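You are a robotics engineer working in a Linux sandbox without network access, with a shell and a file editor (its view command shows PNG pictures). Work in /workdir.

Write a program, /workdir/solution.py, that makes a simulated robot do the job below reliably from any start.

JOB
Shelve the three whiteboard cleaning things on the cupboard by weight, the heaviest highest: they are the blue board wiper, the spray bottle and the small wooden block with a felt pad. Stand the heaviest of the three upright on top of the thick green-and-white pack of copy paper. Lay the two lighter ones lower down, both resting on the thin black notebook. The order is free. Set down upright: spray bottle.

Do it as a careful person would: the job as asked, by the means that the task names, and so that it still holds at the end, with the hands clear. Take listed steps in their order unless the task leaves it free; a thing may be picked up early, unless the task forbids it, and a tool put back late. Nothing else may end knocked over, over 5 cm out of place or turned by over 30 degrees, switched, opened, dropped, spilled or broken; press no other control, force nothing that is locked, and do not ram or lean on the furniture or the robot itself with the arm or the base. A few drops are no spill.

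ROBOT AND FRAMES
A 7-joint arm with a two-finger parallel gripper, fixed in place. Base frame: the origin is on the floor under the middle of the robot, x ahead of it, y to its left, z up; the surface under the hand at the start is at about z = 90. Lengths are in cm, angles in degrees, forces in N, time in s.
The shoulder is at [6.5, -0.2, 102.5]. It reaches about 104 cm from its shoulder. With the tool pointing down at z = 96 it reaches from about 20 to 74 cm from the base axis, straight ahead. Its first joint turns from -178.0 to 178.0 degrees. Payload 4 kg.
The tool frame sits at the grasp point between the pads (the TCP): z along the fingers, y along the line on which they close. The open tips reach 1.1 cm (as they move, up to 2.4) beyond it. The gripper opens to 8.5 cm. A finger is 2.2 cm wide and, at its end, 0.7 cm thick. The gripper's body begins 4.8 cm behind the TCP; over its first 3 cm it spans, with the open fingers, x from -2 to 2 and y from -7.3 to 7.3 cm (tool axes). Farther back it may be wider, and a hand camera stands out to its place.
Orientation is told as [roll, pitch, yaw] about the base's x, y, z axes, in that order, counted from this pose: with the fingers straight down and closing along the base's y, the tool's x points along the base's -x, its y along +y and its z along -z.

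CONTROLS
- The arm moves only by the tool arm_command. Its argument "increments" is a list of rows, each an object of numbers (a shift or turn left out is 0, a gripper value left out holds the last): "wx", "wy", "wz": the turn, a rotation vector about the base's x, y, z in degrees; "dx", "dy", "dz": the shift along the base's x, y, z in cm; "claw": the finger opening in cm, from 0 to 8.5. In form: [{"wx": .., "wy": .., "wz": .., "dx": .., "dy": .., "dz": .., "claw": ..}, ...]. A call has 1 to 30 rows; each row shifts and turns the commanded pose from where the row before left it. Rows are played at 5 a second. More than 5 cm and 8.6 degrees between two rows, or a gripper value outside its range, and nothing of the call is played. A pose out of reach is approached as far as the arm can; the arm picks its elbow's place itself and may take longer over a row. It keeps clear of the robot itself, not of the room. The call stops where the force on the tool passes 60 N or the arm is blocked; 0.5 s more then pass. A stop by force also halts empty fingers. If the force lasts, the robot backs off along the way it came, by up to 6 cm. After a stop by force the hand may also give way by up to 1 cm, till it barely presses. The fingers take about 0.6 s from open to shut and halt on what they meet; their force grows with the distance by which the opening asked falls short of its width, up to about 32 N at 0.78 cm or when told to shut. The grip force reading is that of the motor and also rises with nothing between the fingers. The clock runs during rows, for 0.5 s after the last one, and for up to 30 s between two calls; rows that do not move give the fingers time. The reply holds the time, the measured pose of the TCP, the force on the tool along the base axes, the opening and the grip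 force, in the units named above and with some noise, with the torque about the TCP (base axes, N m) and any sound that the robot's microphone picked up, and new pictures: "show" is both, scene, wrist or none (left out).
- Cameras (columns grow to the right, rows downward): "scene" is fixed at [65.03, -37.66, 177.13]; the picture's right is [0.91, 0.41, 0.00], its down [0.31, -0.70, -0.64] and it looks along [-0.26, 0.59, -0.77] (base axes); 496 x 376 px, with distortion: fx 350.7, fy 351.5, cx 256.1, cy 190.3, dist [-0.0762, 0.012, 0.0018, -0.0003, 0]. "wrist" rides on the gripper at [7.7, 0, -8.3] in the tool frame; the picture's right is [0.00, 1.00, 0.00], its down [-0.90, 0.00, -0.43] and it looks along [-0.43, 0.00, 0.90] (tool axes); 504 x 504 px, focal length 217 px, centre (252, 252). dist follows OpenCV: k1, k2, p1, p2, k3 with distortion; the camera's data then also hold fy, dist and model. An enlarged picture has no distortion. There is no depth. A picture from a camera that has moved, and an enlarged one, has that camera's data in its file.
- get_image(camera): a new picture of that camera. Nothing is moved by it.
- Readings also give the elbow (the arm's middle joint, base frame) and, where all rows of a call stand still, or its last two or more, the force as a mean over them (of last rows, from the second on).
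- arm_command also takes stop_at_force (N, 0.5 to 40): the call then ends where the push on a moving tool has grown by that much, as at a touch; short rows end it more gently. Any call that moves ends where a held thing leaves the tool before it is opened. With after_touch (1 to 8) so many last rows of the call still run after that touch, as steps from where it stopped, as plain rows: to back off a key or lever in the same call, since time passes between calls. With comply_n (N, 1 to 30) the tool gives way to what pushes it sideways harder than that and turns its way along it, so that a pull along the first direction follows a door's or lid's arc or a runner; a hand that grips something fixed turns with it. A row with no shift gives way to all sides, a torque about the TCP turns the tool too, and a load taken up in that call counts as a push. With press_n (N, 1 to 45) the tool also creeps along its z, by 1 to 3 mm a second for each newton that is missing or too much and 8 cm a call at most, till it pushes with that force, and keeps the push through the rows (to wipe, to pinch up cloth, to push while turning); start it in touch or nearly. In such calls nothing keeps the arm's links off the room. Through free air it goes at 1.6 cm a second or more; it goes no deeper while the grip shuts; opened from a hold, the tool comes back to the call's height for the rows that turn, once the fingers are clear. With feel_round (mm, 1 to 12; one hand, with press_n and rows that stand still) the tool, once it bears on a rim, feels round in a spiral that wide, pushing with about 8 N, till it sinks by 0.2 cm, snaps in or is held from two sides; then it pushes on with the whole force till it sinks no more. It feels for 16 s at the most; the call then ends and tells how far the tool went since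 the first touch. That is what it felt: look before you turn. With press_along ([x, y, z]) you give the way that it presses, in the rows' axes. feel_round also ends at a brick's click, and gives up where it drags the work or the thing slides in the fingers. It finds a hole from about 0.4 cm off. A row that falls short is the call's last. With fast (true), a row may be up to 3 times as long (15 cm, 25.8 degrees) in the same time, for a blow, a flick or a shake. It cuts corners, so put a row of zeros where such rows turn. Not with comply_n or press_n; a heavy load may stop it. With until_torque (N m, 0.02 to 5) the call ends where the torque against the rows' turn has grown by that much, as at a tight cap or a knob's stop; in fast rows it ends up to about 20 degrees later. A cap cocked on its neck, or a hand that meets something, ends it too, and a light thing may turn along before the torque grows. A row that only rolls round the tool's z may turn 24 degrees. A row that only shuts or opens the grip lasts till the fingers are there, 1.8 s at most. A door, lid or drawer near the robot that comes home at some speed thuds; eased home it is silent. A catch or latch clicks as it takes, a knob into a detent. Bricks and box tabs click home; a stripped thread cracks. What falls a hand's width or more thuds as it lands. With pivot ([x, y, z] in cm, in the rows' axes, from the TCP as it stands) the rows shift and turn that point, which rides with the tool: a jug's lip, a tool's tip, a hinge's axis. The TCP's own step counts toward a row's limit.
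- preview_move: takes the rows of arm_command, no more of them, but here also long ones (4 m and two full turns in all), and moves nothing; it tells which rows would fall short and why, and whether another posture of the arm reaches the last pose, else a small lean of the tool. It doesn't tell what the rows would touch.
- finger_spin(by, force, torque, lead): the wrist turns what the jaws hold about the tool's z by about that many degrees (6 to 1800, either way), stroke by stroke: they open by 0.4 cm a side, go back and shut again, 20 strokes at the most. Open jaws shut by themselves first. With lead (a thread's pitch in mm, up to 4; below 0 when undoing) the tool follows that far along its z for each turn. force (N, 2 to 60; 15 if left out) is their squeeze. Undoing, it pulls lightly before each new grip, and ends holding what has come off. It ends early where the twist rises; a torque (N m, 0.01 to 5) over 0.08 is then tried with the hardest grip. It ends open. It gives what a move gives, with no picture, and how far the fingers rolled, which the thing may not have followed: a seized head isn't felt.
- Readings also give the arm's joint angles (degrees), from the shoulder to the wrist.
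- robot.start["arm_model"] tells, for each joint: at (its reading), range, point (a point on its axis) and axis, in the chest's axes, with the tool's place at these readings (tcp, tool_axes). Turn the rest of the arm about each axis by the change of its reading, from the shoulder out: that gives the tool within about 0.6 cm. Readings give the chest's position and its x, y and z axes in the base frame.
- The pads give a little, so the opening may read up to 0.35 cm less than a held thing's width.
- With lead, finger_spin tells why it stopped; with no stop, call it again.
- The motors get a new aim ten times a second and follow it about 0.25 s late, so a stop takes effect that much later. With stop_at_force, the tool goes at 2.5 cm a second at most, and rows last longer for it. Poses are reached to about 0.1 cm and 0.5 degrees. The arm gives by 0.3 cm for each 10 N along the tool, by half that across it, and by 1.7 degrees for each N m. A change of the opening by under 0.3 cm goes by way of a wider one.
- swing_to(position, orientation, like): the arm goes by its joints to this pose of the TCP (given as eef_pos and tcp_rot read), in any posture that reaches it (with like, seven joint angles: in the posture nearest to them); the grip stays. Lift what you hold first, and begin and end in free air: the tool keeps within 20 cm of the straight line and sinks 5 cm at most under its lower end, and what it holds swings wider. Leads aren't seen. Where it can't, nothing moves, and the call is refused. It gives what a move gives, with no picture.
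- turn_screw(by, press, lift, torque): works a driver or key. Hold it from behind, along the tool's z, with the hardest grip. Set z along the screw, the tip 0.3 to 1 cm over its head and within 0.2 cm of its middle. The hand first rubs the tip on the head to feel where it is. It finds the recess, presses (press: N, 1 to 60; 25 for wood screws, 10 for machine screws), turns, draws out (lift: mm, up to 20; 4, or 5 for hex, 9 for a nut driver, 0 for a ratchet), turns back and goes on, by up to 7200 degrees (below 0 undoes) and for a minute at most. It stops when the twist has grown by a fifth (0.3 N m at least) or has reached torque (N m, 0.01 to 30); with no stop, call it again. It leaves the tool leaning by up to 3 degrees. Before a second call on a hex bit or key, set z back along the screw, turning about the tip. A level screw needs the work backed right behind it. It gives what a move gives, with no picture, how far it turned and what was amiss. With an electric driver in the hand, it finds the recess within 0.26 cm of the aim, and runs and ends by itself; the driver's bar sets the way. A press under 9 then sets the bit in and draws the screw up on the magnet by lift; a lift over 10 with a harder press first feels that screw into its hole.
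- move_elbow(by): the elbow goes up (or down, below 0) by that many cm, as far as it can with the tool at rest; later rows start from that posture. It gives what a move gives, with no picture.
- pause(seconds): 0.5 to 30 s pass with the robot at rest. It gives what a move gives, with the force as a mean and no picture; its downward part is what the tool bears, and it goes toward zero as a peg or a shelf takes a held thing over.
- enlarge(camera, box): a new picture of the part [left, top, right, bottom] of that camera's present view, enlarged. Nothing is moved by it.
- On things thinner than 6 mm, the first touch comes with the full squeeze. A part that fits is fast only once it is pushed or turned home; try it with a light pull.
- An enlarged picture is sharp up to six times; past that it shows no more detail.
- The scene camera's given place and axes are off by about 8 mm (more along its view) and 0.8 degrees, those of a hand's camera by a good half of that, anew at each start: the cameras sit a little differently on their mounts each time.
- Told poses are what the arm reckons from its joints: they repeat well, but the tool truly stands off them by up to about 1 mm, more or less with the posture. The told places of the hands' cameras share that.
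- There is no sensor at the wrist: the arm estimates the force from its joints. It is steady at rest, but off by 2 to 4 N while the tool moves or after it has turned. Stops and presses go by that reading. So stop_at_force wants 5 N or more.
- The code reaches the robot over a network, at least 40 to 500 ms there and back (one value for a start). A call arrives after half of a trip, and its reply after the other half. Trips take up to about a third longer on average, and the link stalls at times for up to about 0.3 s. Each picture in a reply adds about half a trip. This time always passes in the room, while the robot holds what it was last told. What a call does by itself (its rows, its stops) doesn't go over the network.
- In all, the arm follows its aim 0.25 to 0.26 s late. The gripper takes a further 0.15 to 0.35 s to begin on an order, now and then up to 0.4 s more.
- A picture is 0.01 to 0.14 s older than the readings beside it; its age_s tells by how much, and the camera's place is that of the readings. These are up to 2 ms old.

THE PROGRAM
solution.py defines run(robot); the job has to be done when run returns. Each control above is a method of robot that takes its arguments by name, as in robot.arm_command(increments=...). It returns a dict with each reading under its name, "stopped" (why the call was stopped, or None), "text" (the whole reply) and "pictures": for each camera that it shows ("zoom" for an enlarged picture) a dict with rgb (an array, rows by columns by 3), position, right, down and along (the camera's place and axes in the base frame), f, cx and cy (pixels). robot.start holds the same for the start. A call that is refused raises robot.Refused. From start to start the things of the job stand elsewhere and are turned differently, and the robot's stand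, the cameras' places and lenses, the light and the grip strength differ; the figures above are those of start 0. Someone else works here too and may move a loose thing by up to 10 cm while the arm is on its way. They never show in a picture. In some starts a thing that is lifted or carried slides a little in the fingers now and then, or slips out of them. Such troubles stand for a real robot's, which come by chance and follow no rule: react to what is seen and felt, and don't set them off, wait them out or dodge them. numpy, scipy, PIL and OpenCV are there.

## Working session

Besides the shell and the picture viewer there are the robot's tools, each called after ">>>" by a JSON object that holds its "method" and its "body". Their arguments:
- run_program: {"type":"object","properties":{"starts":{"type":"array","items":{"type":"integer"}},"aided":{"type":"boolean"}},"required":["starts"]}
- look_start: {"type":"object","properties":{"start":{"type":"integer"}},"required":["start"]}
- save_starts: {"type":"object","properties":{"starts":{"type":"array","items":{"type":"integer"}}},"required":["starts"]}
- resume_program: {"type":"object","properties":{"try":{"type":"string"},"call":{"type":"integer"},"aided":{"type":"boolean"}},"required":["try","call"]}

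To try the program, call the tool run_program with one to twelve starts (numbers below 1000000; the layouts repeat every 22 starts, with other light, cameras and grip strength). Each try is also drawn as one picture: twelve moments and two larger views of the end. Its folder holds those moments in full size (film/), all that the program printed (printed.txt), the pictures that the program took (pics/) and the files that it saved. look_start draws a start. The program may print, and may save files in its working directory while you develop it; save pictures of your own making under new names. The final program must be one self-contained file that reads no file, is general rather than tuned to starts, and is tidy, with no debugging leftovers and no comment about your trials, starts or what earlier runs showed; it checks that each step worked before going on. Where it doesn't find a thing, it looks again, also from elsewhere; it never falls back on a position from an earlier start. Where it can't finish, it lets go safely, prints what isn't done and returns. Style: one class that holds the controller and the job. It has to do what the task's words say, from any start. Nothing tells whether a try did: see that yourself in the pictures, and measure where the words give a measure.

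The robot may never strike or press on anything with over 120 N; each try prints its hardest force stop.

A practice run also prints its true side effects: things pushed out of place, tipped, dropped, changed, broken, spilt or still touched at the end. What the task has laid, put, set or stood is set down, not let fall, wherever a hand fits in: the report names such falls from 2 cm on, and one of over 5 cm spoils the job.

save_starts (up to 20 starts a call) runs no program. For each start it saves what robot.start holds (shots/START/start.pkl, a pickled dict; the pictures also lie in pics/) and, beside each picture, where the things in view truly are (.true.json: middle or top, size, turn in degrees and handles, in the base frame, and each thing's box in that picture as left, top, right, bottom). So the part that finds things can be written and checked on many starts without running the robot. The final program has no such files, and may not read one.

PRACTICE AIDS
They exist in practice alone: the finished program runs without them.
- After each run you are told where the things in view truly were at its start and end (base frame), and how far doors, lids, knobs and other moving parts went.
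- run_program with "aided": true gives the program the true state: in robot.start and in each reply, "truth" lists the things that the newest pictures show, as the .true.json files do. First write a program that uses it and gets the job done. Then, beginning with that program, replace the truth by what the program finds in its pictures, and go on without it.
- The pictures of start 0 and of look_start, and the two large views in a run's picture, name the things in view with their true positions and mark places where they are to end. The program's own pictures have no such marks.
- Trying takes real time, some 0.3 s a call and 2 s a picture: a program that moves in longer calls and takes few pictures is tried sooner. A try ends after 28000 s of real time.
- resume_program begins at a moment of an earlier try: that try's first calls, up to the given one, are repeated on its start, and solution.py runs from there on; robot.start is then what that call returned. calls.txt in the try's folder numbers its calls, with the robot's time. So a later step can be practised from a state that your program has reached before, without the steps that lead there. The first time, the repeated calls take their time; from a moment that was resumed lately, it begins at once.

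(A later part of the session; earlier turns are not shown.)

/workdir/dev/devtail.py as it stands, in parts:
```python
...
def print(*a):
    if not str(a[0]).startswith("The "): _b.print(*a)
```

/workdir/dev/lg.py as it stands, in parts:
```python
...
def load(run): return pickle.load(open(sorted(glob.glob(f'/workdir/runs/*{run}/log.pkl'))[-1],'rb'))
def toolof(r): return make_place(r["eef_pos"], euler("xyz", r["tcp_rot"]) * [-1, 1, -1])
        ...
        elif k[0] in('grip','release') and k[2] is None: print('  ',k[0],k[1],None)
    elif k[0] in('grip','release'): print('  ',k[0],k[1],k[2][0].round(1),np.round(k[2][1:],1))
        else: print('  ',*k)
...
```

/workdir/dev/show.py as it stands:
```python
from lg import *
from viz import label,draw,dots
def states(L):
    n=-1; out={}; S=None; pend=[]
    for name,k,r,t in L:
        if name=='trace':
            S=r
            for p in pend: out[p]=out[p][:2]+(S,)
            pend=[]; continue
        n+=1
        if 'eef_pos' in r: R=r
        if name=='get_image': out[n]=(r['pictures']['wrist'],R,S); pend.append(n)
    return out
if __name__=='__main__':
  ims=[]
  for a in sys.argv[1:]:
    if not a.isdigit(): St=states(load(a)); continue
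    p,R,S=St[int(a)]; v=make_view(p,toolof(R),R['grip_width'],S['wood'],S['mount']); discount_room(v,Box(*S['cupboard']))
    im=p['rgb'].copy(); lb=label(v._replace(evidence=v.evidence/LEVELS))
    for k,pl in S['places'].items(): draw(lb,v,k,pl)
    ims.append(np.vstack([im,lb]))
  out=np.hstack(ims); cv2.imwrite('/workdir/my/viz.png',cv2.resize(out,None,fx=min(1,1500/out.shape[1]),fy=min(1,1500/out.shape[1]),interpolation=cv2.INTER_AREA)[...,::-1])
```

View /workdir/runs/041_start360/film.png

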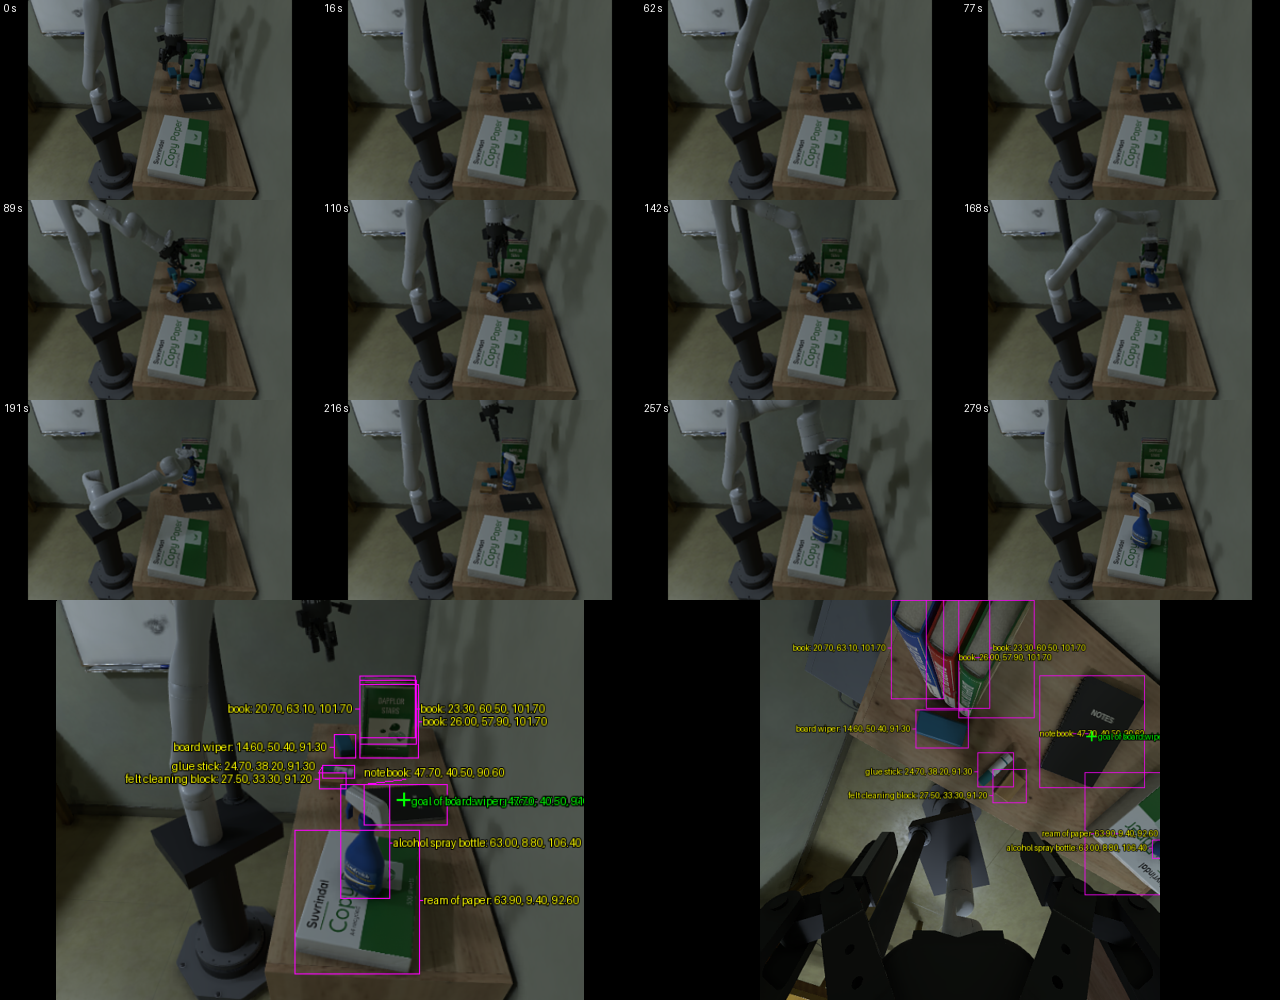

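```bash
cd /workdir && sed -i "s/^    elif k\[0\] in('grip','release'): print/        elif k[0] in('grip','release'): print/" dev/lg.py; python3 dev/lg.py 041_start342 88 200 -v | uniq -c | cut -c1-220 | head -150
```

```text
      1 88 arm_c 2  t219 [ 57.   34.2 105.  146.5  -0.9 -95.1] w 2.81 fz -4.7 
      1 89 arm_c 7  t222 [ 57.   34.1 108.5 146.5  -1.  -95. ] w 2.81 fz -5.1 
      1 90 get_image 
      1    release spray bottle [ 55.4  39.6 104.9 195.   -0.9 -95. ] [ 4.5  2.7 -4.2]
      1 91 arm_c 8  t226 [ 55.   35.9 109.8 174.1  -1.  -94.7] w 2.81 fz -5.0 
      1 92 get_image 
      1 93 arm_c 6  t228 [ 55.4  39.5 108.3 194.8  -0.8 -94.4] w 2.83 fz -4.7 
      1 94 get_image 
     19    release spray bottle None
      1 95 arm_c 25 G t240 [ 55.4  39.5 104.9 194.8  -0.9 -94.5] w 2.83 fz -1.7 stopped in row 17: the force on the tool changed by as much 
      1 96 arm_c 11 G t241 [ 55.4  39.5 104.9 194.8  -0.9 -94.6] w 2.83 fz -3.7 stopped in row 3: the force on the tool changed by as much a
      1 97 arm_c 2 claw t243 [ 55.4  39.5 104.9 194.8  -0.9 -94.6] w 4.56 fz -1.0 
      1 98 arm_c 11  t246 [ 45.7  37.  104.1 194.8  -0.9 -94.5] w 4.56 fz -1.3 
      1 99 get_image 
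      1 100 arm_c 10  t250 [ 39.8  28.1 109.4 176.4   5.7 -73.7] w 4.56 fz -2.4 
      1 101 get_image 
      1        pack 0.67>0.71(0.9) 0.9;
      1 102 arm_c 22  t257 [ 34.2  25.3 108.  121.5   0.  -28.3] w 4.56 fz -2.1 
      1 103 get_image 
      1        pack 0.83>0.82(0.6) 0.8; note 0.91>0.91(1.0) 0.4;
      1 104 arm_c 15  t262 [ 41.4  18.6 117.   68.4  -0.3  -6.7] w 4.56 fz -3.0 
      1 105 get_image 
      1        pack 0.82>0.84(0.9) 0.9; note 0.89>0.90(1.0) 0.2; glue 0.64>0.65(0.5) 0.3; felt 0.51>0.56(0.9) 0.4;
      1 106 arm_c 15  t267 [ 48.4  11.9 126.   15.6   0.1  14.8] w 4.56 fz -4.2 
      1 107 get_image 
      1        pack 0.78>0.80(1.0) 0.6; note 0.89>0.89(0.9) 0.1; boar 0.64>0.64(1.0) 0.1; glue 0.58>0.58(1.0) 0.1;
      1 108 arm_c 2 claw t270 [ 48.4  11.9 126.   15.7   0.   14.7] w 8.52 fz -3.9 
      1 109 arm_c 9  t273 [ 38.1  30.1 126.   42.7  -0.3  14.7] w 8.52 fz -2.9 
      1 110 get_image 
      1        pack 0.82>0.82(1.0) 0.1; note 0.88>0.88(1.0) 0.1; book 0.65>0.70(0.5) 0.7; boar 0.64>0.64(1.0) 0.1; glue 0.37>0.40(1.0) 0.2; felt 0.44>0.49(0.9) 0.5;
      1 111 arm_c 9  t277 [ 20.1  41.6 126.   70.9  -0.   15. ] w 8.52 fz -3.3 
      1 112 get_image 
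      1        note 0.85>0.87(0.6) 0.5; book 0.46>0.55(0.9) 0.6; boar 0.70>0.70(1.0) 0.1; glue 0.28>0.35(1.0) 0.3; felt 0.48>0.49(1.0) 0.2;
      1    find spray bottle (array([53.99, 39.13, 90.  ]), np.float64(1.0), array([-0.06, -0.23, -3.58]))
      1    grip spray bottle [ 54.   39.1 111.4  96.4   0.   30. ] [8.4 2.4 5.6]
      1 113 arm_c 2 claw t297 [ 20.1  41.6 126.   70.9   0.1  15. ] w 8.52 fz -3.6 
      1 114 arm_c 8  t299 [ 37.3  37.9 123.   83.9   0.   22.4] w 8.52 fz -1.8 
      1 115 get_image 
      1        note 0.89>0.90(0.8) 0.4; book 0.56>0.57(0.9) 0.6; spra 0.66>0.66(1.0) 0.3; boar 0.69>0.69(1.0) 0.1; glue 0.21>0.28(1.0) 0.3; felt 0.33>0.35(0.9) 0.5;
      1 116 arm_c 8  t304 [ 54.5  34.1 120.   96.1   0.2  29.9] w 8.52 fz -2.7 
      1 117 get_image 
      1        note 0.88>0.87(0.6) 0.7; book 0.59>0.67(0.6) 1.5; spra 0.75>0.85(0.7) 0.5; boar 0.65>0.65(1.0) 0.1; glue 0.39>0.39(1.0) 0.2; felt 0.30>0.33(0.8) 0.8;
      1 118 arm_c 2 claw t307 [ 54.5  34.1 120.1  96.5   0.1  29.9] w 8.52 fz -3.0 
      1 119 arm_c 6 G t309 [ 54.6  35.4 117.8  99.2   0.1  29.9] w 8.52 fz 0.6 
      1 120 get_image 
      1        note 0.87>0.86(0.4) 0.9; book 0.61>0.69(0.5) 0.4; spra 0.85>0.86(0.7) 0.1; boar 0.66>0.66(1.0) 0.2; glue 0.46>0.47(1.0) 0.2; felt 0.24>0.30(0.8) 1.1;
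      1 121 arm_c 6 G t313 [ 54.4  36.6 115.7  99.7   0.1  29.9] w 8.52 fz 0.1 
      1 122 get_image 
      1        note 0.89>0.86(0.4) 0.3; spra 0.86>0.86(0.8) 0.0; boar 0.69>0.69(1.0) 0.2; glue 0.39>0.40(1.0) 0.2; felt 0.26>0.29(0.7) 0.2;
      1 123 arm_c 6 G t316 [ 54.2  37.9 113.6  99.7   0.1  29.9] w 8.52 fz 1.2 
      1 124 get_image 
      1        spra 0.80>0.80(0.8) 0.0; boar 0.68>0.68(1.0) 0.0; glue 0.44>0.46(1.0) 0.2; felt 0.22>0.29(0.6) 0.5;
      1 125 arm_c 5 G t320 [ 54.   39.1 111.4  99.7   0.   29.9] w 8.52 fz 0.3 
      1 126 get_image 
      1        spra 0.82>0.85(0.8) 0.1; boar 0.68>0.68(1.0) 0.2; glue 0.42>0.45(1.0) 0.2; felt 0.13>0.20(0.4) 0.7;
      1 127 arm_c 2 claw t322 [ 54.   39.1 111.4  99.7   0.   29.9] w 2.4 fz 0.4 
      1 128 arm_c 7  t325 [ 54.   39.2 114.9  99.7   0.1  29.9] w 2.4 fz -6.3 
      1 129 get_image 
      1        boar 0.68>0.67(1.0) 0.1; glue 0.41>0.41(1.0) 0.0; felt 0.11>0.13(0.6) 0.3;
      1    release spray bottle [ 66.1   4.7 116.6  46.8   0.   30. ] [ 6.4  2.4 -0.1]
      1 130 arm_c 16  t331 [ 57.   25.1 118.8  74.3   0.1  29.8] w 2.4 fz -5.7 
      1 131 get_image 
      1        boar 0.67>0.67(1.0) 0.2; glue 0.46>0.52(1.0) 0.2; felt 0.49>0.52(1.0) 1.0;
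      1 132 arm_c 24  t338 [ 66.1   4.7 120.2  46.7   0.1  29.9] w 2.4 fz -5.4 
      1 133 get_image 
      1        note 0.80>0.89(0.6) 1.0;
      1 134 arm_c 24 G t343 [ 66.1   4.7 116.6  46.7   0.1  29.9] w 2.4 fz -3.5 stopped in row 17: the force on the tool changed by as much 
      1 135 arm_c 11 G t344 [ 66.1   4.7 116.6  46.8   0.2  29.9] w 2.4 fz -2.5 stopped in row 4: the force on the tool changed by as much a
      1 136 arm_c 2 claw t346 [ 66.1   4.7 116.6  46.8   0.2  29.9] w 6.36 fz 0.1 
      1 137 arm_c 11  t349 [ 62.6   1.1 125.3  46.8   0.2  29.9] w 6.36 fz -0.6 
      1 138 get_image 
      1        pack 0.85>0.87(0.7) 0.4; note 0.88>0.91(0.8) 1.4; spra 0.85>0.87(0.7) 0.3;
      1 139 arm_c 9  t353 [ 53.    9.7 128.1  11.8  -0.4  24. ] w 6.36 fz 0.4 
      1 140 get_image 
      1        pack 0.89>0.89(0.7) 0.8; note 0.85>0.90(0.7) 0.8; spra 0.58>0.60(1.0) 0.2; boar 0.68>0.77(0.8) 0.8;
      1 141 arm_c 2 claw t356 [ 53.    9.7 128.   11.9  -0.4  23.9] w 8.52 fz 0.7 
      1 142 arm_c 9  t359 [ 44.   29.4 128.   37.6  -0.2  23.7] w 8.52 fz 0.2 
      1 143 get_image 
      1        pack 0.84>0.83(0.8) 0.8; note 0.87>0.88(1.0) 0.5; book 0.67>0.69(0.5) 0.2; spra 0.75>0.76(0.5) 0.3; boar 0.64>0.64(1.0) 0.1;
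      1 144 arm_c 7  t363 [ 30.9  37.9 128.   56.5  -0.1  24. ] w 8.52 fz 1.4 
      1 145 get_image 
      1        pack 0.86>0.88(0.5) 0.5; note 0.84>0.84(0.5) 0.7; book 0.56>0.57(1.0) 0.5; boar 0.66>0.66(1.0) 0.1; glue 0.31>0.34(1.0) 0.2; felt 0.40>0.43(1.0) 0.6;
      1 146 arm_c 7  t367 [ 17.9  46.5 128.   75.6  -0.5  23.8] w 8.52 fz 0.1 
      1 147 get_image 
      1        book 0.61>0.65(1.0) 0.6; boar 0.65>0.65(1.0) 0.2; glue 0.28>0.33(1.0) 0.3; felt 0.35>0.37(1.0) 0.5;
      1    end
```

```bash
cd /workdir && cat src/p2_vision.py
```

```text
# ------------------------------------------------------------------------------------------ vision

PRESENT, DOUBT, ABSENT, IN_VIEW, SAME = 0.1, 0.05, -0.3, 0.35, 0.7
LEVELS = 8000  # Views keep their evidence as small integers, so many to the unit.

# Mean evidence (-1 to 1), the number of whole views it rests on, and evidence summed over solid angle.
Agreement = namedtuple("Agreement", "mean seen total")


def log_colours(rgb):
    """Per pixel: log(red / green), log(blue / green) and log(brightness)."""
    logs = np.log(cv2.GaussianBlur(rgb.astype(np.float32), (0, 0), 0.9) + 4)
    return np.dstack([logs[..., 0] - logs[..., 1], logs[..., 2] - logs[..., 1], logs.max(2)])


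def wood_colour(pictures):
    """The log colour of the cupboard, the reddest large surface in view; other colours are told from it."""
    pixels = np.vstack([log_colours(picture["rgb"])[::3, ::3].reshape(-1, 3) for picture in pictures])
    pixels = pixels[(pixels[:, 2] > np.percentile(pixels[:, 2], 40)) & (np.abs(pixels[:, 0]) < 0.55)]
    wood = np.percentile(pixels, 93, axis=0)
    for _ in range(3):
        wood = np.median(pixels[np.abs(pixels[:, 0] - wood[0]) < 0.07], axis=0)
    return wood


def colour_evidence(rgb, wood, scale):
    """For each colour a map: +1 where a pixel has it, -1 where not, DOUBT where shade or glare may hide it.

    The felt block differs little from the cupboard, so it is also compared with the wood right round it;
    scale is the number of pixels to a cm there. The last map holds the fine pattern of light and dark.
    """
    def above(value, softness):
        return np.clip(value / softness, -1, 1)

    def every(*tests):
        return np.min(tests, axis=0)

    red, blue, light = np.moveaxis(log_colours(rgb) - wood.astype(np.float32), 2, 0)
    bare = (np.abs(red) < 0.06) & (np.abs(blue) < 0.06) & (light > -0.7)
    if bare.mean() > 0.03:
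        light = light - np.median(light[bare])
    cool, bluish = -0.2 - red, blue - 0.22
    strength, hue = np.hypot(cool, bluish), np.degrees(np.arctan2(bluish, cool))
    woody = every(above(red + 0.09, 0.04), above(0.3 - red, 0.1), above(light + 1.0, 0.2))
    yellow = np.clip(cv2.GaussianBlur(0.2 * light + 0.12 * red - blue, (0, 0), 1.0), -0.15, 0.25)
    around = cv2.GaussianBlur(np.where(woody > 0, yellow, -0.03), (0, 0), 1.5 * scale)
    pattern = cv2.GaussianBlur(light, (0, 0), 0.15 * scale) - cv2.GaussianBlur(light, (0, 0), 0.6 * scale)

    def vivid(low, high):
        within = (high - low) / 2 - np.abs(wrap(hue - (low + high) / 2))
        return every(above(strength - 0.27, 0.12), np.maximum(above(within, 6), DOUBT), above(within + 20, 6), -woody)

    def grey(tint, shade):
        return every(above(tint - strength, 0.08), np.maximum(above(shade, 0.2), DOUBT), -woody)

    return [woody, every(woody, above(yellow - 0.5 * around - 0.052, 0.06)), vivid(-17, 35), vivid(35, 90),
            vivid(-75, -17), vivid(150, 215), grey(0.22, light + 0.65), grey(0.28, -0.5 - light), pattern]


def camera_place(picture):
    return make_place(picture["position"], np.column_stack([picture["right"], picture["down"], picture["along"]]))


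def project(view, points):
    """Pixel coordinates of points; what is not ahead of the camera lands far outside the picture."""
    local = (points - view.place[:3, 3]) @ view.place[:3, :3]
    return view.centre + view.focal * local[..., :2] / np.maximum(local[..., 2:], 0.05)


def rays_through(view, pixels):
    return np.column_stack([(pixels - view.centre) / view.focal, np.ones(len(pixels))]) @ view.place[:3, :3].T


def on_top(view, pixels):
    """Where the rays through pixels meet the cupboard top."""
    rays = rays_through(view, pixels)
    return view.place[:3, 3] + rays * (TOP - view.place[2, 3]) / rays[:, 2:]


def silhouette(view, point_sets, margin):
    """The pixels within a margin of the convex hull of any of the sets of points."""
    mask = np.zeros(view.evidence.shape[1:], np.uint8)
    for points in point_sets:
        outline = cv2.convexHull(np.clip(project(view, points), -9999, 9999).astype(np.int32))
        cv2.fillConvexPoly(mask, outline, 1)
        cv2.polylines(mask, [outline], True, 1, 2 * margin)
    return mask > 0


def make_view(picture, tool, opening, wood, mount=np.eye(4)):
    """A picture's camera and colour evidence, which is zero on the hand and on the picture's rim."""
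    layers = colour_evidence(picture["rgb"], wood, picture["f"] / max(picture["position"][2] - TOP, 10))
    evidence = np.array([np.int16(LEVELS * cv2.GaussianBlur(layer, (0, 0), 1.2)) for layer in layers])
    view = View(camera_place(picture) @ mount, picture["f"], np.array([picture["cx"], picture["cy"]]) - 0.5, evidence)
    evidence[:, silhouette(view, [apply(tool, points) for points in hand_outlines(opening)], 6)] = 0
    evidence[:, [0, -1]] = evidence[:, :, [0, -1]] = 0
    return view


def screened(view, boxes):
    """The view with the depths, at every third pixel, beyond which the boxes hide things from it."""
    _, height, width = view.evidence.shape
    rows, columns = range(1, height, 3), range(1, width, 3)
    depth = first_hit(view.place[:3, 3], rays_through(view, grid(rows, columns)[:, ::-1]), boxes, 0.4)
    return view._replace(depth=depth.reshape(len(rows), -1))


def look_up(view, points, colours):
    """The evidence for the colours at points (m, n, 3); zero where they are hidden."""
    _, height, width = view.evidence.shape
    pixels = np.clip(project(view, points), 0, [width - 1, height - 1]).astype(np.float32)
    rows = pixels[..., 1] + np.float32(height) * np.float32(colours)
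    values = cv2.remap(view.evidence.reshape(-1, width), pixels[..., 0], rows, cv2.INTER_LINEAR)
    if view.depth is not None:
        ahead = (points - view.place[:3, 3]) @ view.place[:3, 2]
        values *= ahead < cv2.remap(view.depth, (pixels - 1) / 3, None, cv2.INTER_NEAREST)
    return values / np.float32(LEVELS)


def discount_room(view, cupboard):
    """Walls and the robot's stand are pale or black too, so these colours count only before the cupboard."""
    _, height, width = view.evidence.shape
    spots = on_top(view, grid(range(height), range(width))[:, ::-1])
    beyond = (distance(spots, cupboard) > 0.5).reshape(height, width)
    for layer in (view.evidence[PALE], view.evidence[BLACK]):
        layer[beyond] = np.minimum(layer[beyond], DOUBT * LEVELS)


def unexplained(view, places):
    """The view without the evidence that the things at known places account for."""
    evidence = view.evidence.copy()
    for name, place in places.items():
        covered = silhouette(view, map(corners, placed(place, MODELS[name].parts)), 2)
        for colour in set(MODELS[name].skin.colours):
            evidence[colour][covered] = np.minimum(evidence[colour][covered], DOUBT * LEVELS)
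    return view._replace(evidence=evidence)


def largest_patch(mask):
    """The largest part of a mask that hangs together across small gaps, without its thin streaks."""
    mask = cv2.morphologyEx(mask.astype(np.uint8), cv2.MORPH_OPEN, np.ones((7, 7), np.uint8))
    _, labels = cv2.connectedComponents(cv2.dilate(mask, np.ones((17, 17), np.uint8)))
    return (labels == np.bincount(labels.ravel(), mask.ravel()).argmax()) & (mask > 0)


def find_cupboard(views):
    """The cupboard as a box with y toward the wall behind it, or None.

    Its depth is what the views agree on. For its length one view is enough, as things may hide its ends.
    """
    axis = np.arange(-110, 110, 0.5)
    plane = grid(axis, axis, [TOP]).reshape(len(axis), len(axis), 3)
    votes = np.sign([look_up(view, plane, WOOD) for view in views])
    spots = plane[largest_patch(votes.sum(0) >= (2 if len(views) > 3 else 1))]
    if len(spots) < 1000:
        return None
    centre, size, yaw = cv2.minAreaRect(spots[:, :2].astype(np.float32))
    place = level_place((*centre, TOP / 2), yaw + (90 if size[1] > size[0] else 0))
    if place[:2, 1] @ place[:2, 3] < 0:
        place = place @ level_place((0, 0, 0), 180)
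    along, across, _ = np.moveaxis(apply(np.linalg.inv(place), plane), 2, 0)
    along = along[largest_patch((votes > 0).any(0) & (np.abs(across) < min(size) / 2))]
    place = place @ make_place(((along.min() + along.max()) / 2, 0, 0))
    return Box(place, np.array([np.ptp(along), min(size), TOP]) / 2, 0.0)


def grain_matches(pictures, views, cupboard):
    """Pixels that show the same spot of the wood's grain: (view, pixels, other view, its pixels)."""
    cell, patch, slack = 0.2, 15, 14
    xs, ys = (np.arange(-half - 2, half + 2, cell) for half in cupboard.half[:2])
    plane = apply(cupboard.place, grid(xs, ys, cupboard.half[2:])).reshape(len(xs), len(ys), 3)
    grains, usable = [], []
    for picture, view in zip(pictures, views):
        light = np.log(picture["rgb"].mean(2, dtype=np.float32) + 4)
        flat = cv2.remap(light, project(view, plane).astype(np.float32), None, cv2.INTER_LINEAR)
        grains.append(cv2.GaussianBlur(flat, (0, 0), 1.2) - cv2.GaussianBlur(flat, (0, 0), 3))
        bare = (look_up(view, plane, WOOD) > 0.05).astype(np.uint8)
        usable.append(cv2.erode(bare, np.ones((2 * patch + 9, 2 * patch + 9), np.uint8)) > 0)
    wide, matches = patch + slack, []
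    for i, j in combinations(range(len(views)), 2):
        spots = []
        for r, c in product(range(wide, len(xs) - wide, 12), range(wide, len(ys) - wide, 12)):
            if not (usable[i][r, c] and usable[j][r, c]):
                continue
            likeness = cv2.matchTemplate(grains[j][r - wide:r + wide + 1, c - wide:c + wide + 1],
                                         grains[i][r - patch:r + patch + 1, c - patch:c + patch + 1],
                                         cv2.TM_CCOEFF_NORMED)
            a, b = np.unravel_index(likeness.argmax(), likeness.shape)
            if likeness[a, b] > 0.6 and min(a, b) > 0 and max(a, b) < 2 * slack:
                before, peak, after = np.array([likeness[a - 1:a + 2, b], likeness[a, b - 1:b + 2]]).T
                shift = np.array([a, b]) - slack + (after - before) / (4 * peak - 2 * before - 2 * after + 1e-9)
                spots.append((plane[r, c], plane[r, c] + cupboard.place[:3, :2] @ shift * cell))
        if spots:
            here, there = np.swapaxes(spots, 0, 1)
            matches.append((views[i], project(views[i], here), views[j], project(views[j], there)))
    return matches


def fit_mount(matches):
    """How the camera sits on its mount: the correction under which the matches agree best."""
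    def mount(values):
        return make_place(values[:3], euler("xyz", values[3:]))

    def misfits(values):
        def spots(view, pixels):
            return on_top(view._replace(place=view.place @ mount(values)), pixels)[:, :2]

        return np.concatenate([(spots(a, p) - spots(b, q)).ravel() for a, p, b, q in matches] + [0.1 * values])

    rough = least_squares(misfits, np.zeros(6), loss="soft_l1", f_scale=0.1).x
    return mount(least_squares(misfits, rough, loss="cauchy", f_scale=0.1).x)


def facing(view, places, skin):
    """A skin's points at each of the places, and the solid angle under which the camera sees each."""
    eyes = np.einsum("mi,mij->mj", view.place[:3, 3] - places[:, :3, 3], places[:, :3, :3])
    square = (eyes ** 2).sum(1)[:, None] - 2 * eyes @ skin.points.T + (skin.points ** 2).sum(1)
    toward = eyes @ skin.areas.T - (skin.points * skin.areas).sum(1)
    return apply(places, skin.points), np.maximum(toward, 0) / (square * np.sqrt(square))


def likeliest(model, places, views, count):
    """The few distinct places, out of many, at which the model's sketch suits the views best."""
    scores = np.zeros(len(places))
    for view, some in product(views, np.array_split(np.arange(len(places)), len(places) // 1000 + 1)):
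        points, weights = facing(view, places[some], model.sketch)
        score = (look_up(view, points, model.sketch.colours) * weights).sum(1) / (weights.sum(1) + 1e-12)
        scores[some] += np.maximum(score, -0.3)
    best = []
    for _ in range(count):
        best.append(places[scores.argmax()])
        near = length(places[:, :3, 3] - best[-1][:3, 3]) < 3.5
        scores[near & (np.abs(places[:, :3, :3] - best[-1][:3, :3]).max((1, 2)) < 0.6)] = -np.inf
    return best


def exposed(model, place, view):
    """The model's skin without the points that its own overhangs hide from the view."""
    eye = view.place[:3, 3]
    seen = first_hit(eye, apply(place, model.skin.points) - eye, placed(place, model.overhangs), -0.05) > 1
    return Skin(*(values[seen] for values in model.skin))


def agreement(model, place, views):
    """How well the views bear out that a thing is at a place."""
    evidence = seen = total = 0.0
    for view in views:
        skin = exposed(model, place, view)
        points, weights = facing(view, place[None], skin)
        shares = weights / (facing(view, place[None], model.skin)[1].sum() + 1e-12)
        values = look_up(view, points, skin.colours)
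        evidence += (values * shares).sum()
        seen += shares[values != 0].sum()
        total += (values * weights).sum()
    return Agreement(evidence / max(seen, 1e-6), seen, total)


def sameness(model, place, views):
    """How alike (-1 to 1) two views show the pattern of light and dark on a thing at a place."""
    patterns = []
    for view in views:
        points, weights = facing(view, place[None], model.skin)
        patterns.append(look_up(view, points, PATTERN)[0] * (weights[0] > 0))
    a, b = np.array(patterns)[:, np.all(patterns, axis=0)]
    return a @ b / (length(a) * length(b) + 1e-9) if len(a) > 100 else 0.0


def refine(model, place, views, tumbled=False):
    """The best place near the given one. Only a tumbled thing may change its height and its lean."""
    rng = np.random.default_rng(0)
    radius = length(model.hull.half[:2] if upright(place) else model.hull.half)
    scale, tries = ([1, 1, 1, 5, 5, 12], 120) if tumbled else ([1, 1, 0, 0, 0, 70 / radius], 30)
    for steps in ((1.2, 1.0, 0.7, 0.5, 0.4), (0.4, 0.3, 0.2, 0.12, 0.07, 0.04)):
        skins = [(view, exposed(model, place, view)) for view in views]
        for step in np.repeat(steps, 1 + tumbled):
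            moves = np.vstack([np.zeros(6), rng.uniform(-step, step, (tries, 6))]) * scale
            pivot = place @ model.hull.place if tumbled else make_place((place @ model.hull.place)[:3, 3])
            places = pivot @ make_place(moves[:, :3], euler("xyz", moves[:, 3:])) @ np.linalg.inv(pivot) @ place
            scores = np.zeros(len(places))
            for view, skin in skins:
                points, weights = facing(view, places, skin)
                scores += (look_up(view, points, skin.colours) * weights).sum(1)
            place = places[scores.argmax()]
    return place


def best_swing(name, tool, seat, view, most, slides):
    """A load's seat after the swing about the pads that suits the view best, and the evidence for it."""
    swing, slide = grid(range(-most, most + 1, 2), slides).T
    turns = make_place((0, 0, 1), euler("xyz", np.outer(swing, [0, 1, 0]))) @ make_place((0, 0, -1))
    skin = exposed(MODELS[name], tool @ seat, view)
    points, weights = facing(view, tool @ turns @ seat @ make_place(np.outer(slide, [0, 0, 1])), skin)
    scores = (look_up(view, points, skin.colours) * weights).sum(1)
    return turns[scores.argmax()] @ seat, scores.max()


def present_seat(name, tool, seat, view):
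    """A load's place in the hand, as it may have swung about the pads.

    For the bottle, only a view of its body tells that. The wiper has swung if wood shows where it was.
    """
    if name == BOTTLE:
        swung, evidence = best_swing(name, tool, seat, view, 30, [-0.5, 0, 0.5])
        return swung if evidence > 0.22 else seat
    points, weights = facing(view, (tool @ seat)[None], MODELS[name].skin)
    if name == WIPER and weights[look_up(view, points, WOOD) > 0].sum() > 0.25 * weights.sum():
        return best_swing(name, tool, seat, view, 90, [-2, -1, 0])[0]
    return seat


def moved_by(name, place, other):
    """The farthest that any corner of a thing has moved between two places."""
    points = corners(MODELS[name].hull) * (MODELS[name].period > 1)
    return length(apply(place, points) - apply(other, points)).max()


def support(points, known):
    """The height of the surface below each of the points."""
    heights = np.full(len(points), TOP)
    for name in filter(known.__contains__, (NOTEBOOK, PACK, WIPER)):
        half = MODELS[name].hull.half
        above = (np.abs(apply(np.linalg.inv(known[name]), points)[:, :2]) < half[:2]).all(1)
        heights[above & upright(known[name])] = known[name][2, 3] + 2 * half[2]
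    return heights


def locate(name, rests, region, views, known, cupboard):
    """Where in a region of the cupboard the views show a thing, lying in one of the given ways; None if nowhere."""
    model, others = MODELS[name], solids(known)
    views = [unexplained(view, known) for view in views]

    def middles(places):
        return apply(places, model.parts[-1].place[None, :3, 3])[..., 0, :]

    def over_cupboard(places):
        return distance(middles(places) * [1, 1, 0], cupboard) < 2

    def merit(place):
        fit = agreement(model, place, views)
        # Pale lettering can pass for the felt of an upturned block, so that has to be seen more clearly.
        least = 2 * PRESENT if name == BLOCK and not upright(place) else PRESENT
        credible = fit.mean > least and fit.seen > IN_VIEW and over_cupboard(place)
        return fit.total * (1.15 if upright(place) else 1) if credible else -1

    # The narrow stripes of the books call for finer steps than their size does.
    step, turn = (1.5, 10) if name == BOOKS else (np.clip(0.7 * model.hull.half[:2].min(), 1, 3), 20)
    spots = grid(*(np.arange(-half, half, step) for half in region.half[:2]), [0], range(0, model.period, turn))
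    level = level_place(apply(region.place, spots[:, :3]) * [1, 1, 0], spots[:, 3])
    fits = []
    for rest in rests:
        places = level @ rest
        places[:, 2, 3] += support(middles(places), known if name in SHELF else {})
        gaps = np.min([distance(middles(places), part) for part in others + ROBOT_BODY], axis=0)
        free = over_cupboard(places) & (gaps > model.hull.half.min() - 1)
        if not free.any():
            continue
        place = max((refine(model, place, views) for place in likeliest(model, places[free], views, 4)), key=merit)
        place = max(place, refine(model, place @ level_place((0, 0, 0), 180), views), key=merit)
        if name == BOTTLE and not upright(place) and len(views) > 2 and merit(place) > 0:
            # A fallen bottle may lean on anything, which takes several views to tell.
            place = refine(model, place, views, tumbled=True)
        fits.append(place)
    return max((place for place in fits if merit(place) > 0), key=merit, default=None)
```

```bash
cd /workdir && cat dev/chk.py dev/common.py dev/build.py dev/devtail.py; cat dev/half.py
```

```text
from lg import *
for f in sorted(sum([glob.glob(f'/workdir/runs/{a}*/log.pkl') for a in sys.argv[1:]],[])):
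    L=pickle.load(open(f,'rb')); n=-1; T=layout(int(f.split('start')[1][:-8]))[0]; first=None; mast=(99,0); j3=0; finds=[]
    for name,k,r,t in L:
        if name=='trace':
            if k[0]=='grip' and first is None: first={x:err(x,p,T[x]) for x,p in r['places'].items()}
            if k[0]=='find' and first: finds.append('%d:%s%s'%(n,k[1][:4],'?' if k[2] is None else ''))
            S=r; continue
        n+=1
        if 'truth' in r and first: T.update(truth_places(r['truth']))
        if 'eef_pos' in r:
            mast=min(mast,(round(float(forearm_clearance(toolof(r)[None],np.array([r['elbow']]),ROBOT_BODY[1:])[0]),1),n)); j3=max(j3,abs(r['joint angles'][2]))
    end={x:err(x,p,T[x]) for x,p in S['places'].items()}
    def worst(E):
        a=max(E,key=lambda x:np.hypot(*E[x][:2])); b=max(E,key=lambda x:abs(E[x][2])); return '%s %.1f, %s %.0f°'%(a[:5],np.hypot(*E[a][:2]),b[:5],E[b][2])
    print(f.split('/')[3],'first',worst(first),'| end',worst(end),'| mast',mast,'j3',j3,*finds,S['lost'] or '')
import pickle,sys,time,json,glob
exec(''.join(open(f).read() for f in sorted(glob.glob('/workdir/src/p*.py'))))
np.set_printoptions(precision=2,suppress=True,linewidth=220)
def truth_places(things):
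    out={}
    for t in things:
        n=t['name']; 
        if 'yaw' not in t: continue
        at=np.r_[t['centre'][:2],t['foot_top_z'][0]]
        if n=='alcohol spray bottle': out[BOTTLE]=level_place(at,t['yaw']+180)@make_place((-0.85,0,0))
        if n=='ream of paper': out[PACK]=level_place(at,t['yaw'])
        if n=='notebook': out[NOTEBOOK]=level_place(at,t['yaw']+90)
        if n=='board wiper': out[WIPER]=level_place(at,t['yaw'])
        if n=='felt cleaning block': out[BLOCK]=level_place(at,t['yaw'])
        if n=='glue stick':
            out[GLUE]=g=level_place(at,t['yaw']); out[BOOKS]=g@level_place((9.0,18.3,0),-90)
    return out
def layout(s):
    T=truth_places(sum([json.load(open(f'/workdir/shots/{s%22}/pics/000_{c}.true.json'))['things'] for c in ('scene','wrist')],[]))
    return T,Box(T[GLUE]@level_place((6,-13,-45),-90),np.array([50.5,22.7,45]),0.)
def err(n,p,t):
    d=(p-t)[:3,3]; per=MODELS[n].period; a=(heading(p[:3,0])-heading(t[:3,0])+per/2)%per-per/2
    return np.r_[d[:2],a]
import glob,sys
src='\n\n\n'.join(open(f).read().strip('\n') for f in sorted(glob.glob('/workdir/src/p*.py')))+'\n'
if 'final' in sys.argv: src=''.join(l for l in src.splitlines(True) if not l.rstrip().endswith('# DEV'))
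else:
    src+=open('/workdir/dev/devtail.py').read()
    for a in sys.argv[1:]: src+=open(a).read()
open('/workdir/solution.py','w').write(src); compile(src,'solution.py','exec'); print(len(src.splitlines()),'lines')


import pickle as _pickle, time as _time, traceback as _tb
class _Proxy:
    def __init__(s, robot):
        s._r = robot; s.start = robot.start; s.Refused = robot.Refused; s.log = [("start", {}, dict(robot.start), 0)]
    def __getattr__(s, name):
        def call(**k):
            try: r = getattr(s._r, name)(**k)
            except s._r.Refused as e:
                s.log.append((name, k, {"refused": str(e)}, _time.process_time())); raise
            s.log.append((name, k, dict(r), _time.process_time())); return r
        return call
def _plain(x):
    return tuple(_plain(y) for y in x) if isinstance(x, tuple) else x
def _trace(self, *a):
    self.robot.log.append(("trace", _plain(a), {"places": {k: v.copy() for k, v in self.places.items()}, "lost": set(self.lost), "load": _plain(self.load), "mount": self.mount, "wood": self.wood, "cupboard": _plain(self.cupboard)}, _time.process_time()))
Shelver.trace = _trace
def run(robot):
    p = _Proxy(robot); s = Shelver(p)
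    try:
        if "_hook" in globals(): _hook(s)
        s.work()
    except Exception: print(_tb.format_exc()[-1500:])
    finally:
        s.trace("end"); _pickle.dump(p.log, open("log.pkl", "wb"))
import builtins as _b
def print(*a):
    if not str(a[0]).startswith("The "): _b.print(*a)
from lg import *
N={'felt cleaning block':BLOCK,'board wiper':WIPER}
tot=0
for f in sorted(sum([glob.glob(f'/workdir/runs/{a}*/log.pkl') for a in sys.argv[1:]],[])):
    L=pickle.load(open(f,'rb')); n=-1; shut=False; row=[]; cur=None; T={}; first={}
    for name,k,r,t in L:
        if name=='trace':
            if k[0]=='grip': cur=k[1]
            continue
        n+=1
        if 'eef_pos' in r: R=r
        now={th['name']:th for th in r.get('truth',[])}
        for nm,th in now.items():
            if ('notebook' in nm or 'paper' in nm or 'glue' in nm) and 'centre' in th:
                if nm in first and np.linalg.norm(np.subtract(first[nm],th['centre']))>2: row.append('%d:%s moved %.1f'%(n,nm,np.linalg.norm(np.subtract(first[nm],th['centre']))))
                first[nm]=th['centre']
        T.update({N.get(k_):v for k_,v in now.items()})
        if name=='arm_command' and 'eef_pos' in r and 'claw' in k['increments'][0]:
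            shut=k['increments'][0]['claw']==0 and r['grip_width']>1 and cur!=BOTTLE and T[cur]['tilt']<10
            if shut: tot+=1; s0=apply(np.linalg.inv(toolof(R)),np.array([T[cur]['centre']]))[0]; last=(0,0)
            continue
        if shut and name=='arm_command' and 'eef_pos' in r:
            if r['grip_width']<1 or 'left the tool' in (r['stopped'] or ''): shut=False; continue
            th=[v for k_,v in now.items() if N.get(k_)==cur]
            if th:
                d=np.array(th[0]['centre'])-apply(toolof(R),s0[None])[0]
                if abs(th[0]['tilt']-last[0])>6 or abs(np.linalg.norm(d)-last[1])>0.4:
                    last=(th[0]['tilt'],np.linalg.norm(d)); row.append('%d:%s t%d dz%.1f w%.2f'%(n,cur[:4],th[0]['tilt'],d[2],r['grip_width']))
    if row: print(f.split('/')[3],*row)
print(tot)
```

```bash
cd /workdir/dev && cat > e50.py <<'E'
from lg import *
L=load('041_start342'); n=-1
for name,k,r,t in L:
    if name!='trace': n+=1
    if 'eef_pos' in r: R=r
    if 86<=n<=96:
        if name=='trace' and k[0]=='release':
            p=toolof(R)@r['load'][1]; print(n,'est',p[:3,3],np.degrees(np.arccos(p[2,2])).round(1),p[:3,2], k[2] is None)
        for th in r.get('truth',[]):
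            if 'bottle' in th['name']: print(n,name,th['centre'],th.get('tilt'),th.get('foot_top_z'))
E
python3 e50.py | uniq; python3 show.py 041_start342 90 92 94; ls -t ../my | head -2
```

```text
86 arm_command [59.5, 33.7, 101.4] 17 [89.8, 113.0]
86 arm_command [62.7, 35.1, 107.9] None None
87 arm_command [58.6, 34.1, 101.5] 12 [89.9, 113.2]
87 arm_command [61.3, 35.8, 108.2] None None
88 arm_command [57.8, 34.7, 101.6] 7 [90.0, 113.2]
88 arm_command [60.0, 36.7, 108.4] None None
89 arm_command [57.8, 34.7, 105.0] 8 [93.4, 116.6]
89 arm_command [60.1, 36.7, 111.8] None None
90 get_image [57.8, 34.7, 105.0] 8 [93.4, 116.6]
90 get_image [60.1, 36.7, 111.8] None None
90 est [58.32 33.13 93.62] 0.1 [-0. -0.  1.] False
91 arm_command [55.5, 36.7, 106.4] 8 [94.8, 118.0]
91 arm_command [56.6, 39.6, 113.2] None None
92 get_image [55.5, 36.8, 106.4] 8 [94.8, 118.0]
92 get_image [56.6, 39.6, 113.2] None None
93 arm_command [55.6, 40.4, 104.9] 8 [93.3, 116.5]
93 arm_command [55.6, 43.5, 111.6] None None
94 get_image [55.5, 40.5, 104.9] 8 [93.3, 116.5]
94 get_image [55.6, 43.5, 111.7] None None
94 est [54.43 39.06 93.56] 10.6 [0.18 0.05 0.98] True
95 arm_command [55.6, 40.5, 101.4] 8 [89.8, 113.0]
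95 arm_command [55.6, 43.5, 108.2] None None
96 arm_command [55.6, 40.5, 101.4] 8 [89.8, 113.0]
96 arm_command [55.6, 43.5, 108.2] None None
viz.png
f.png
```

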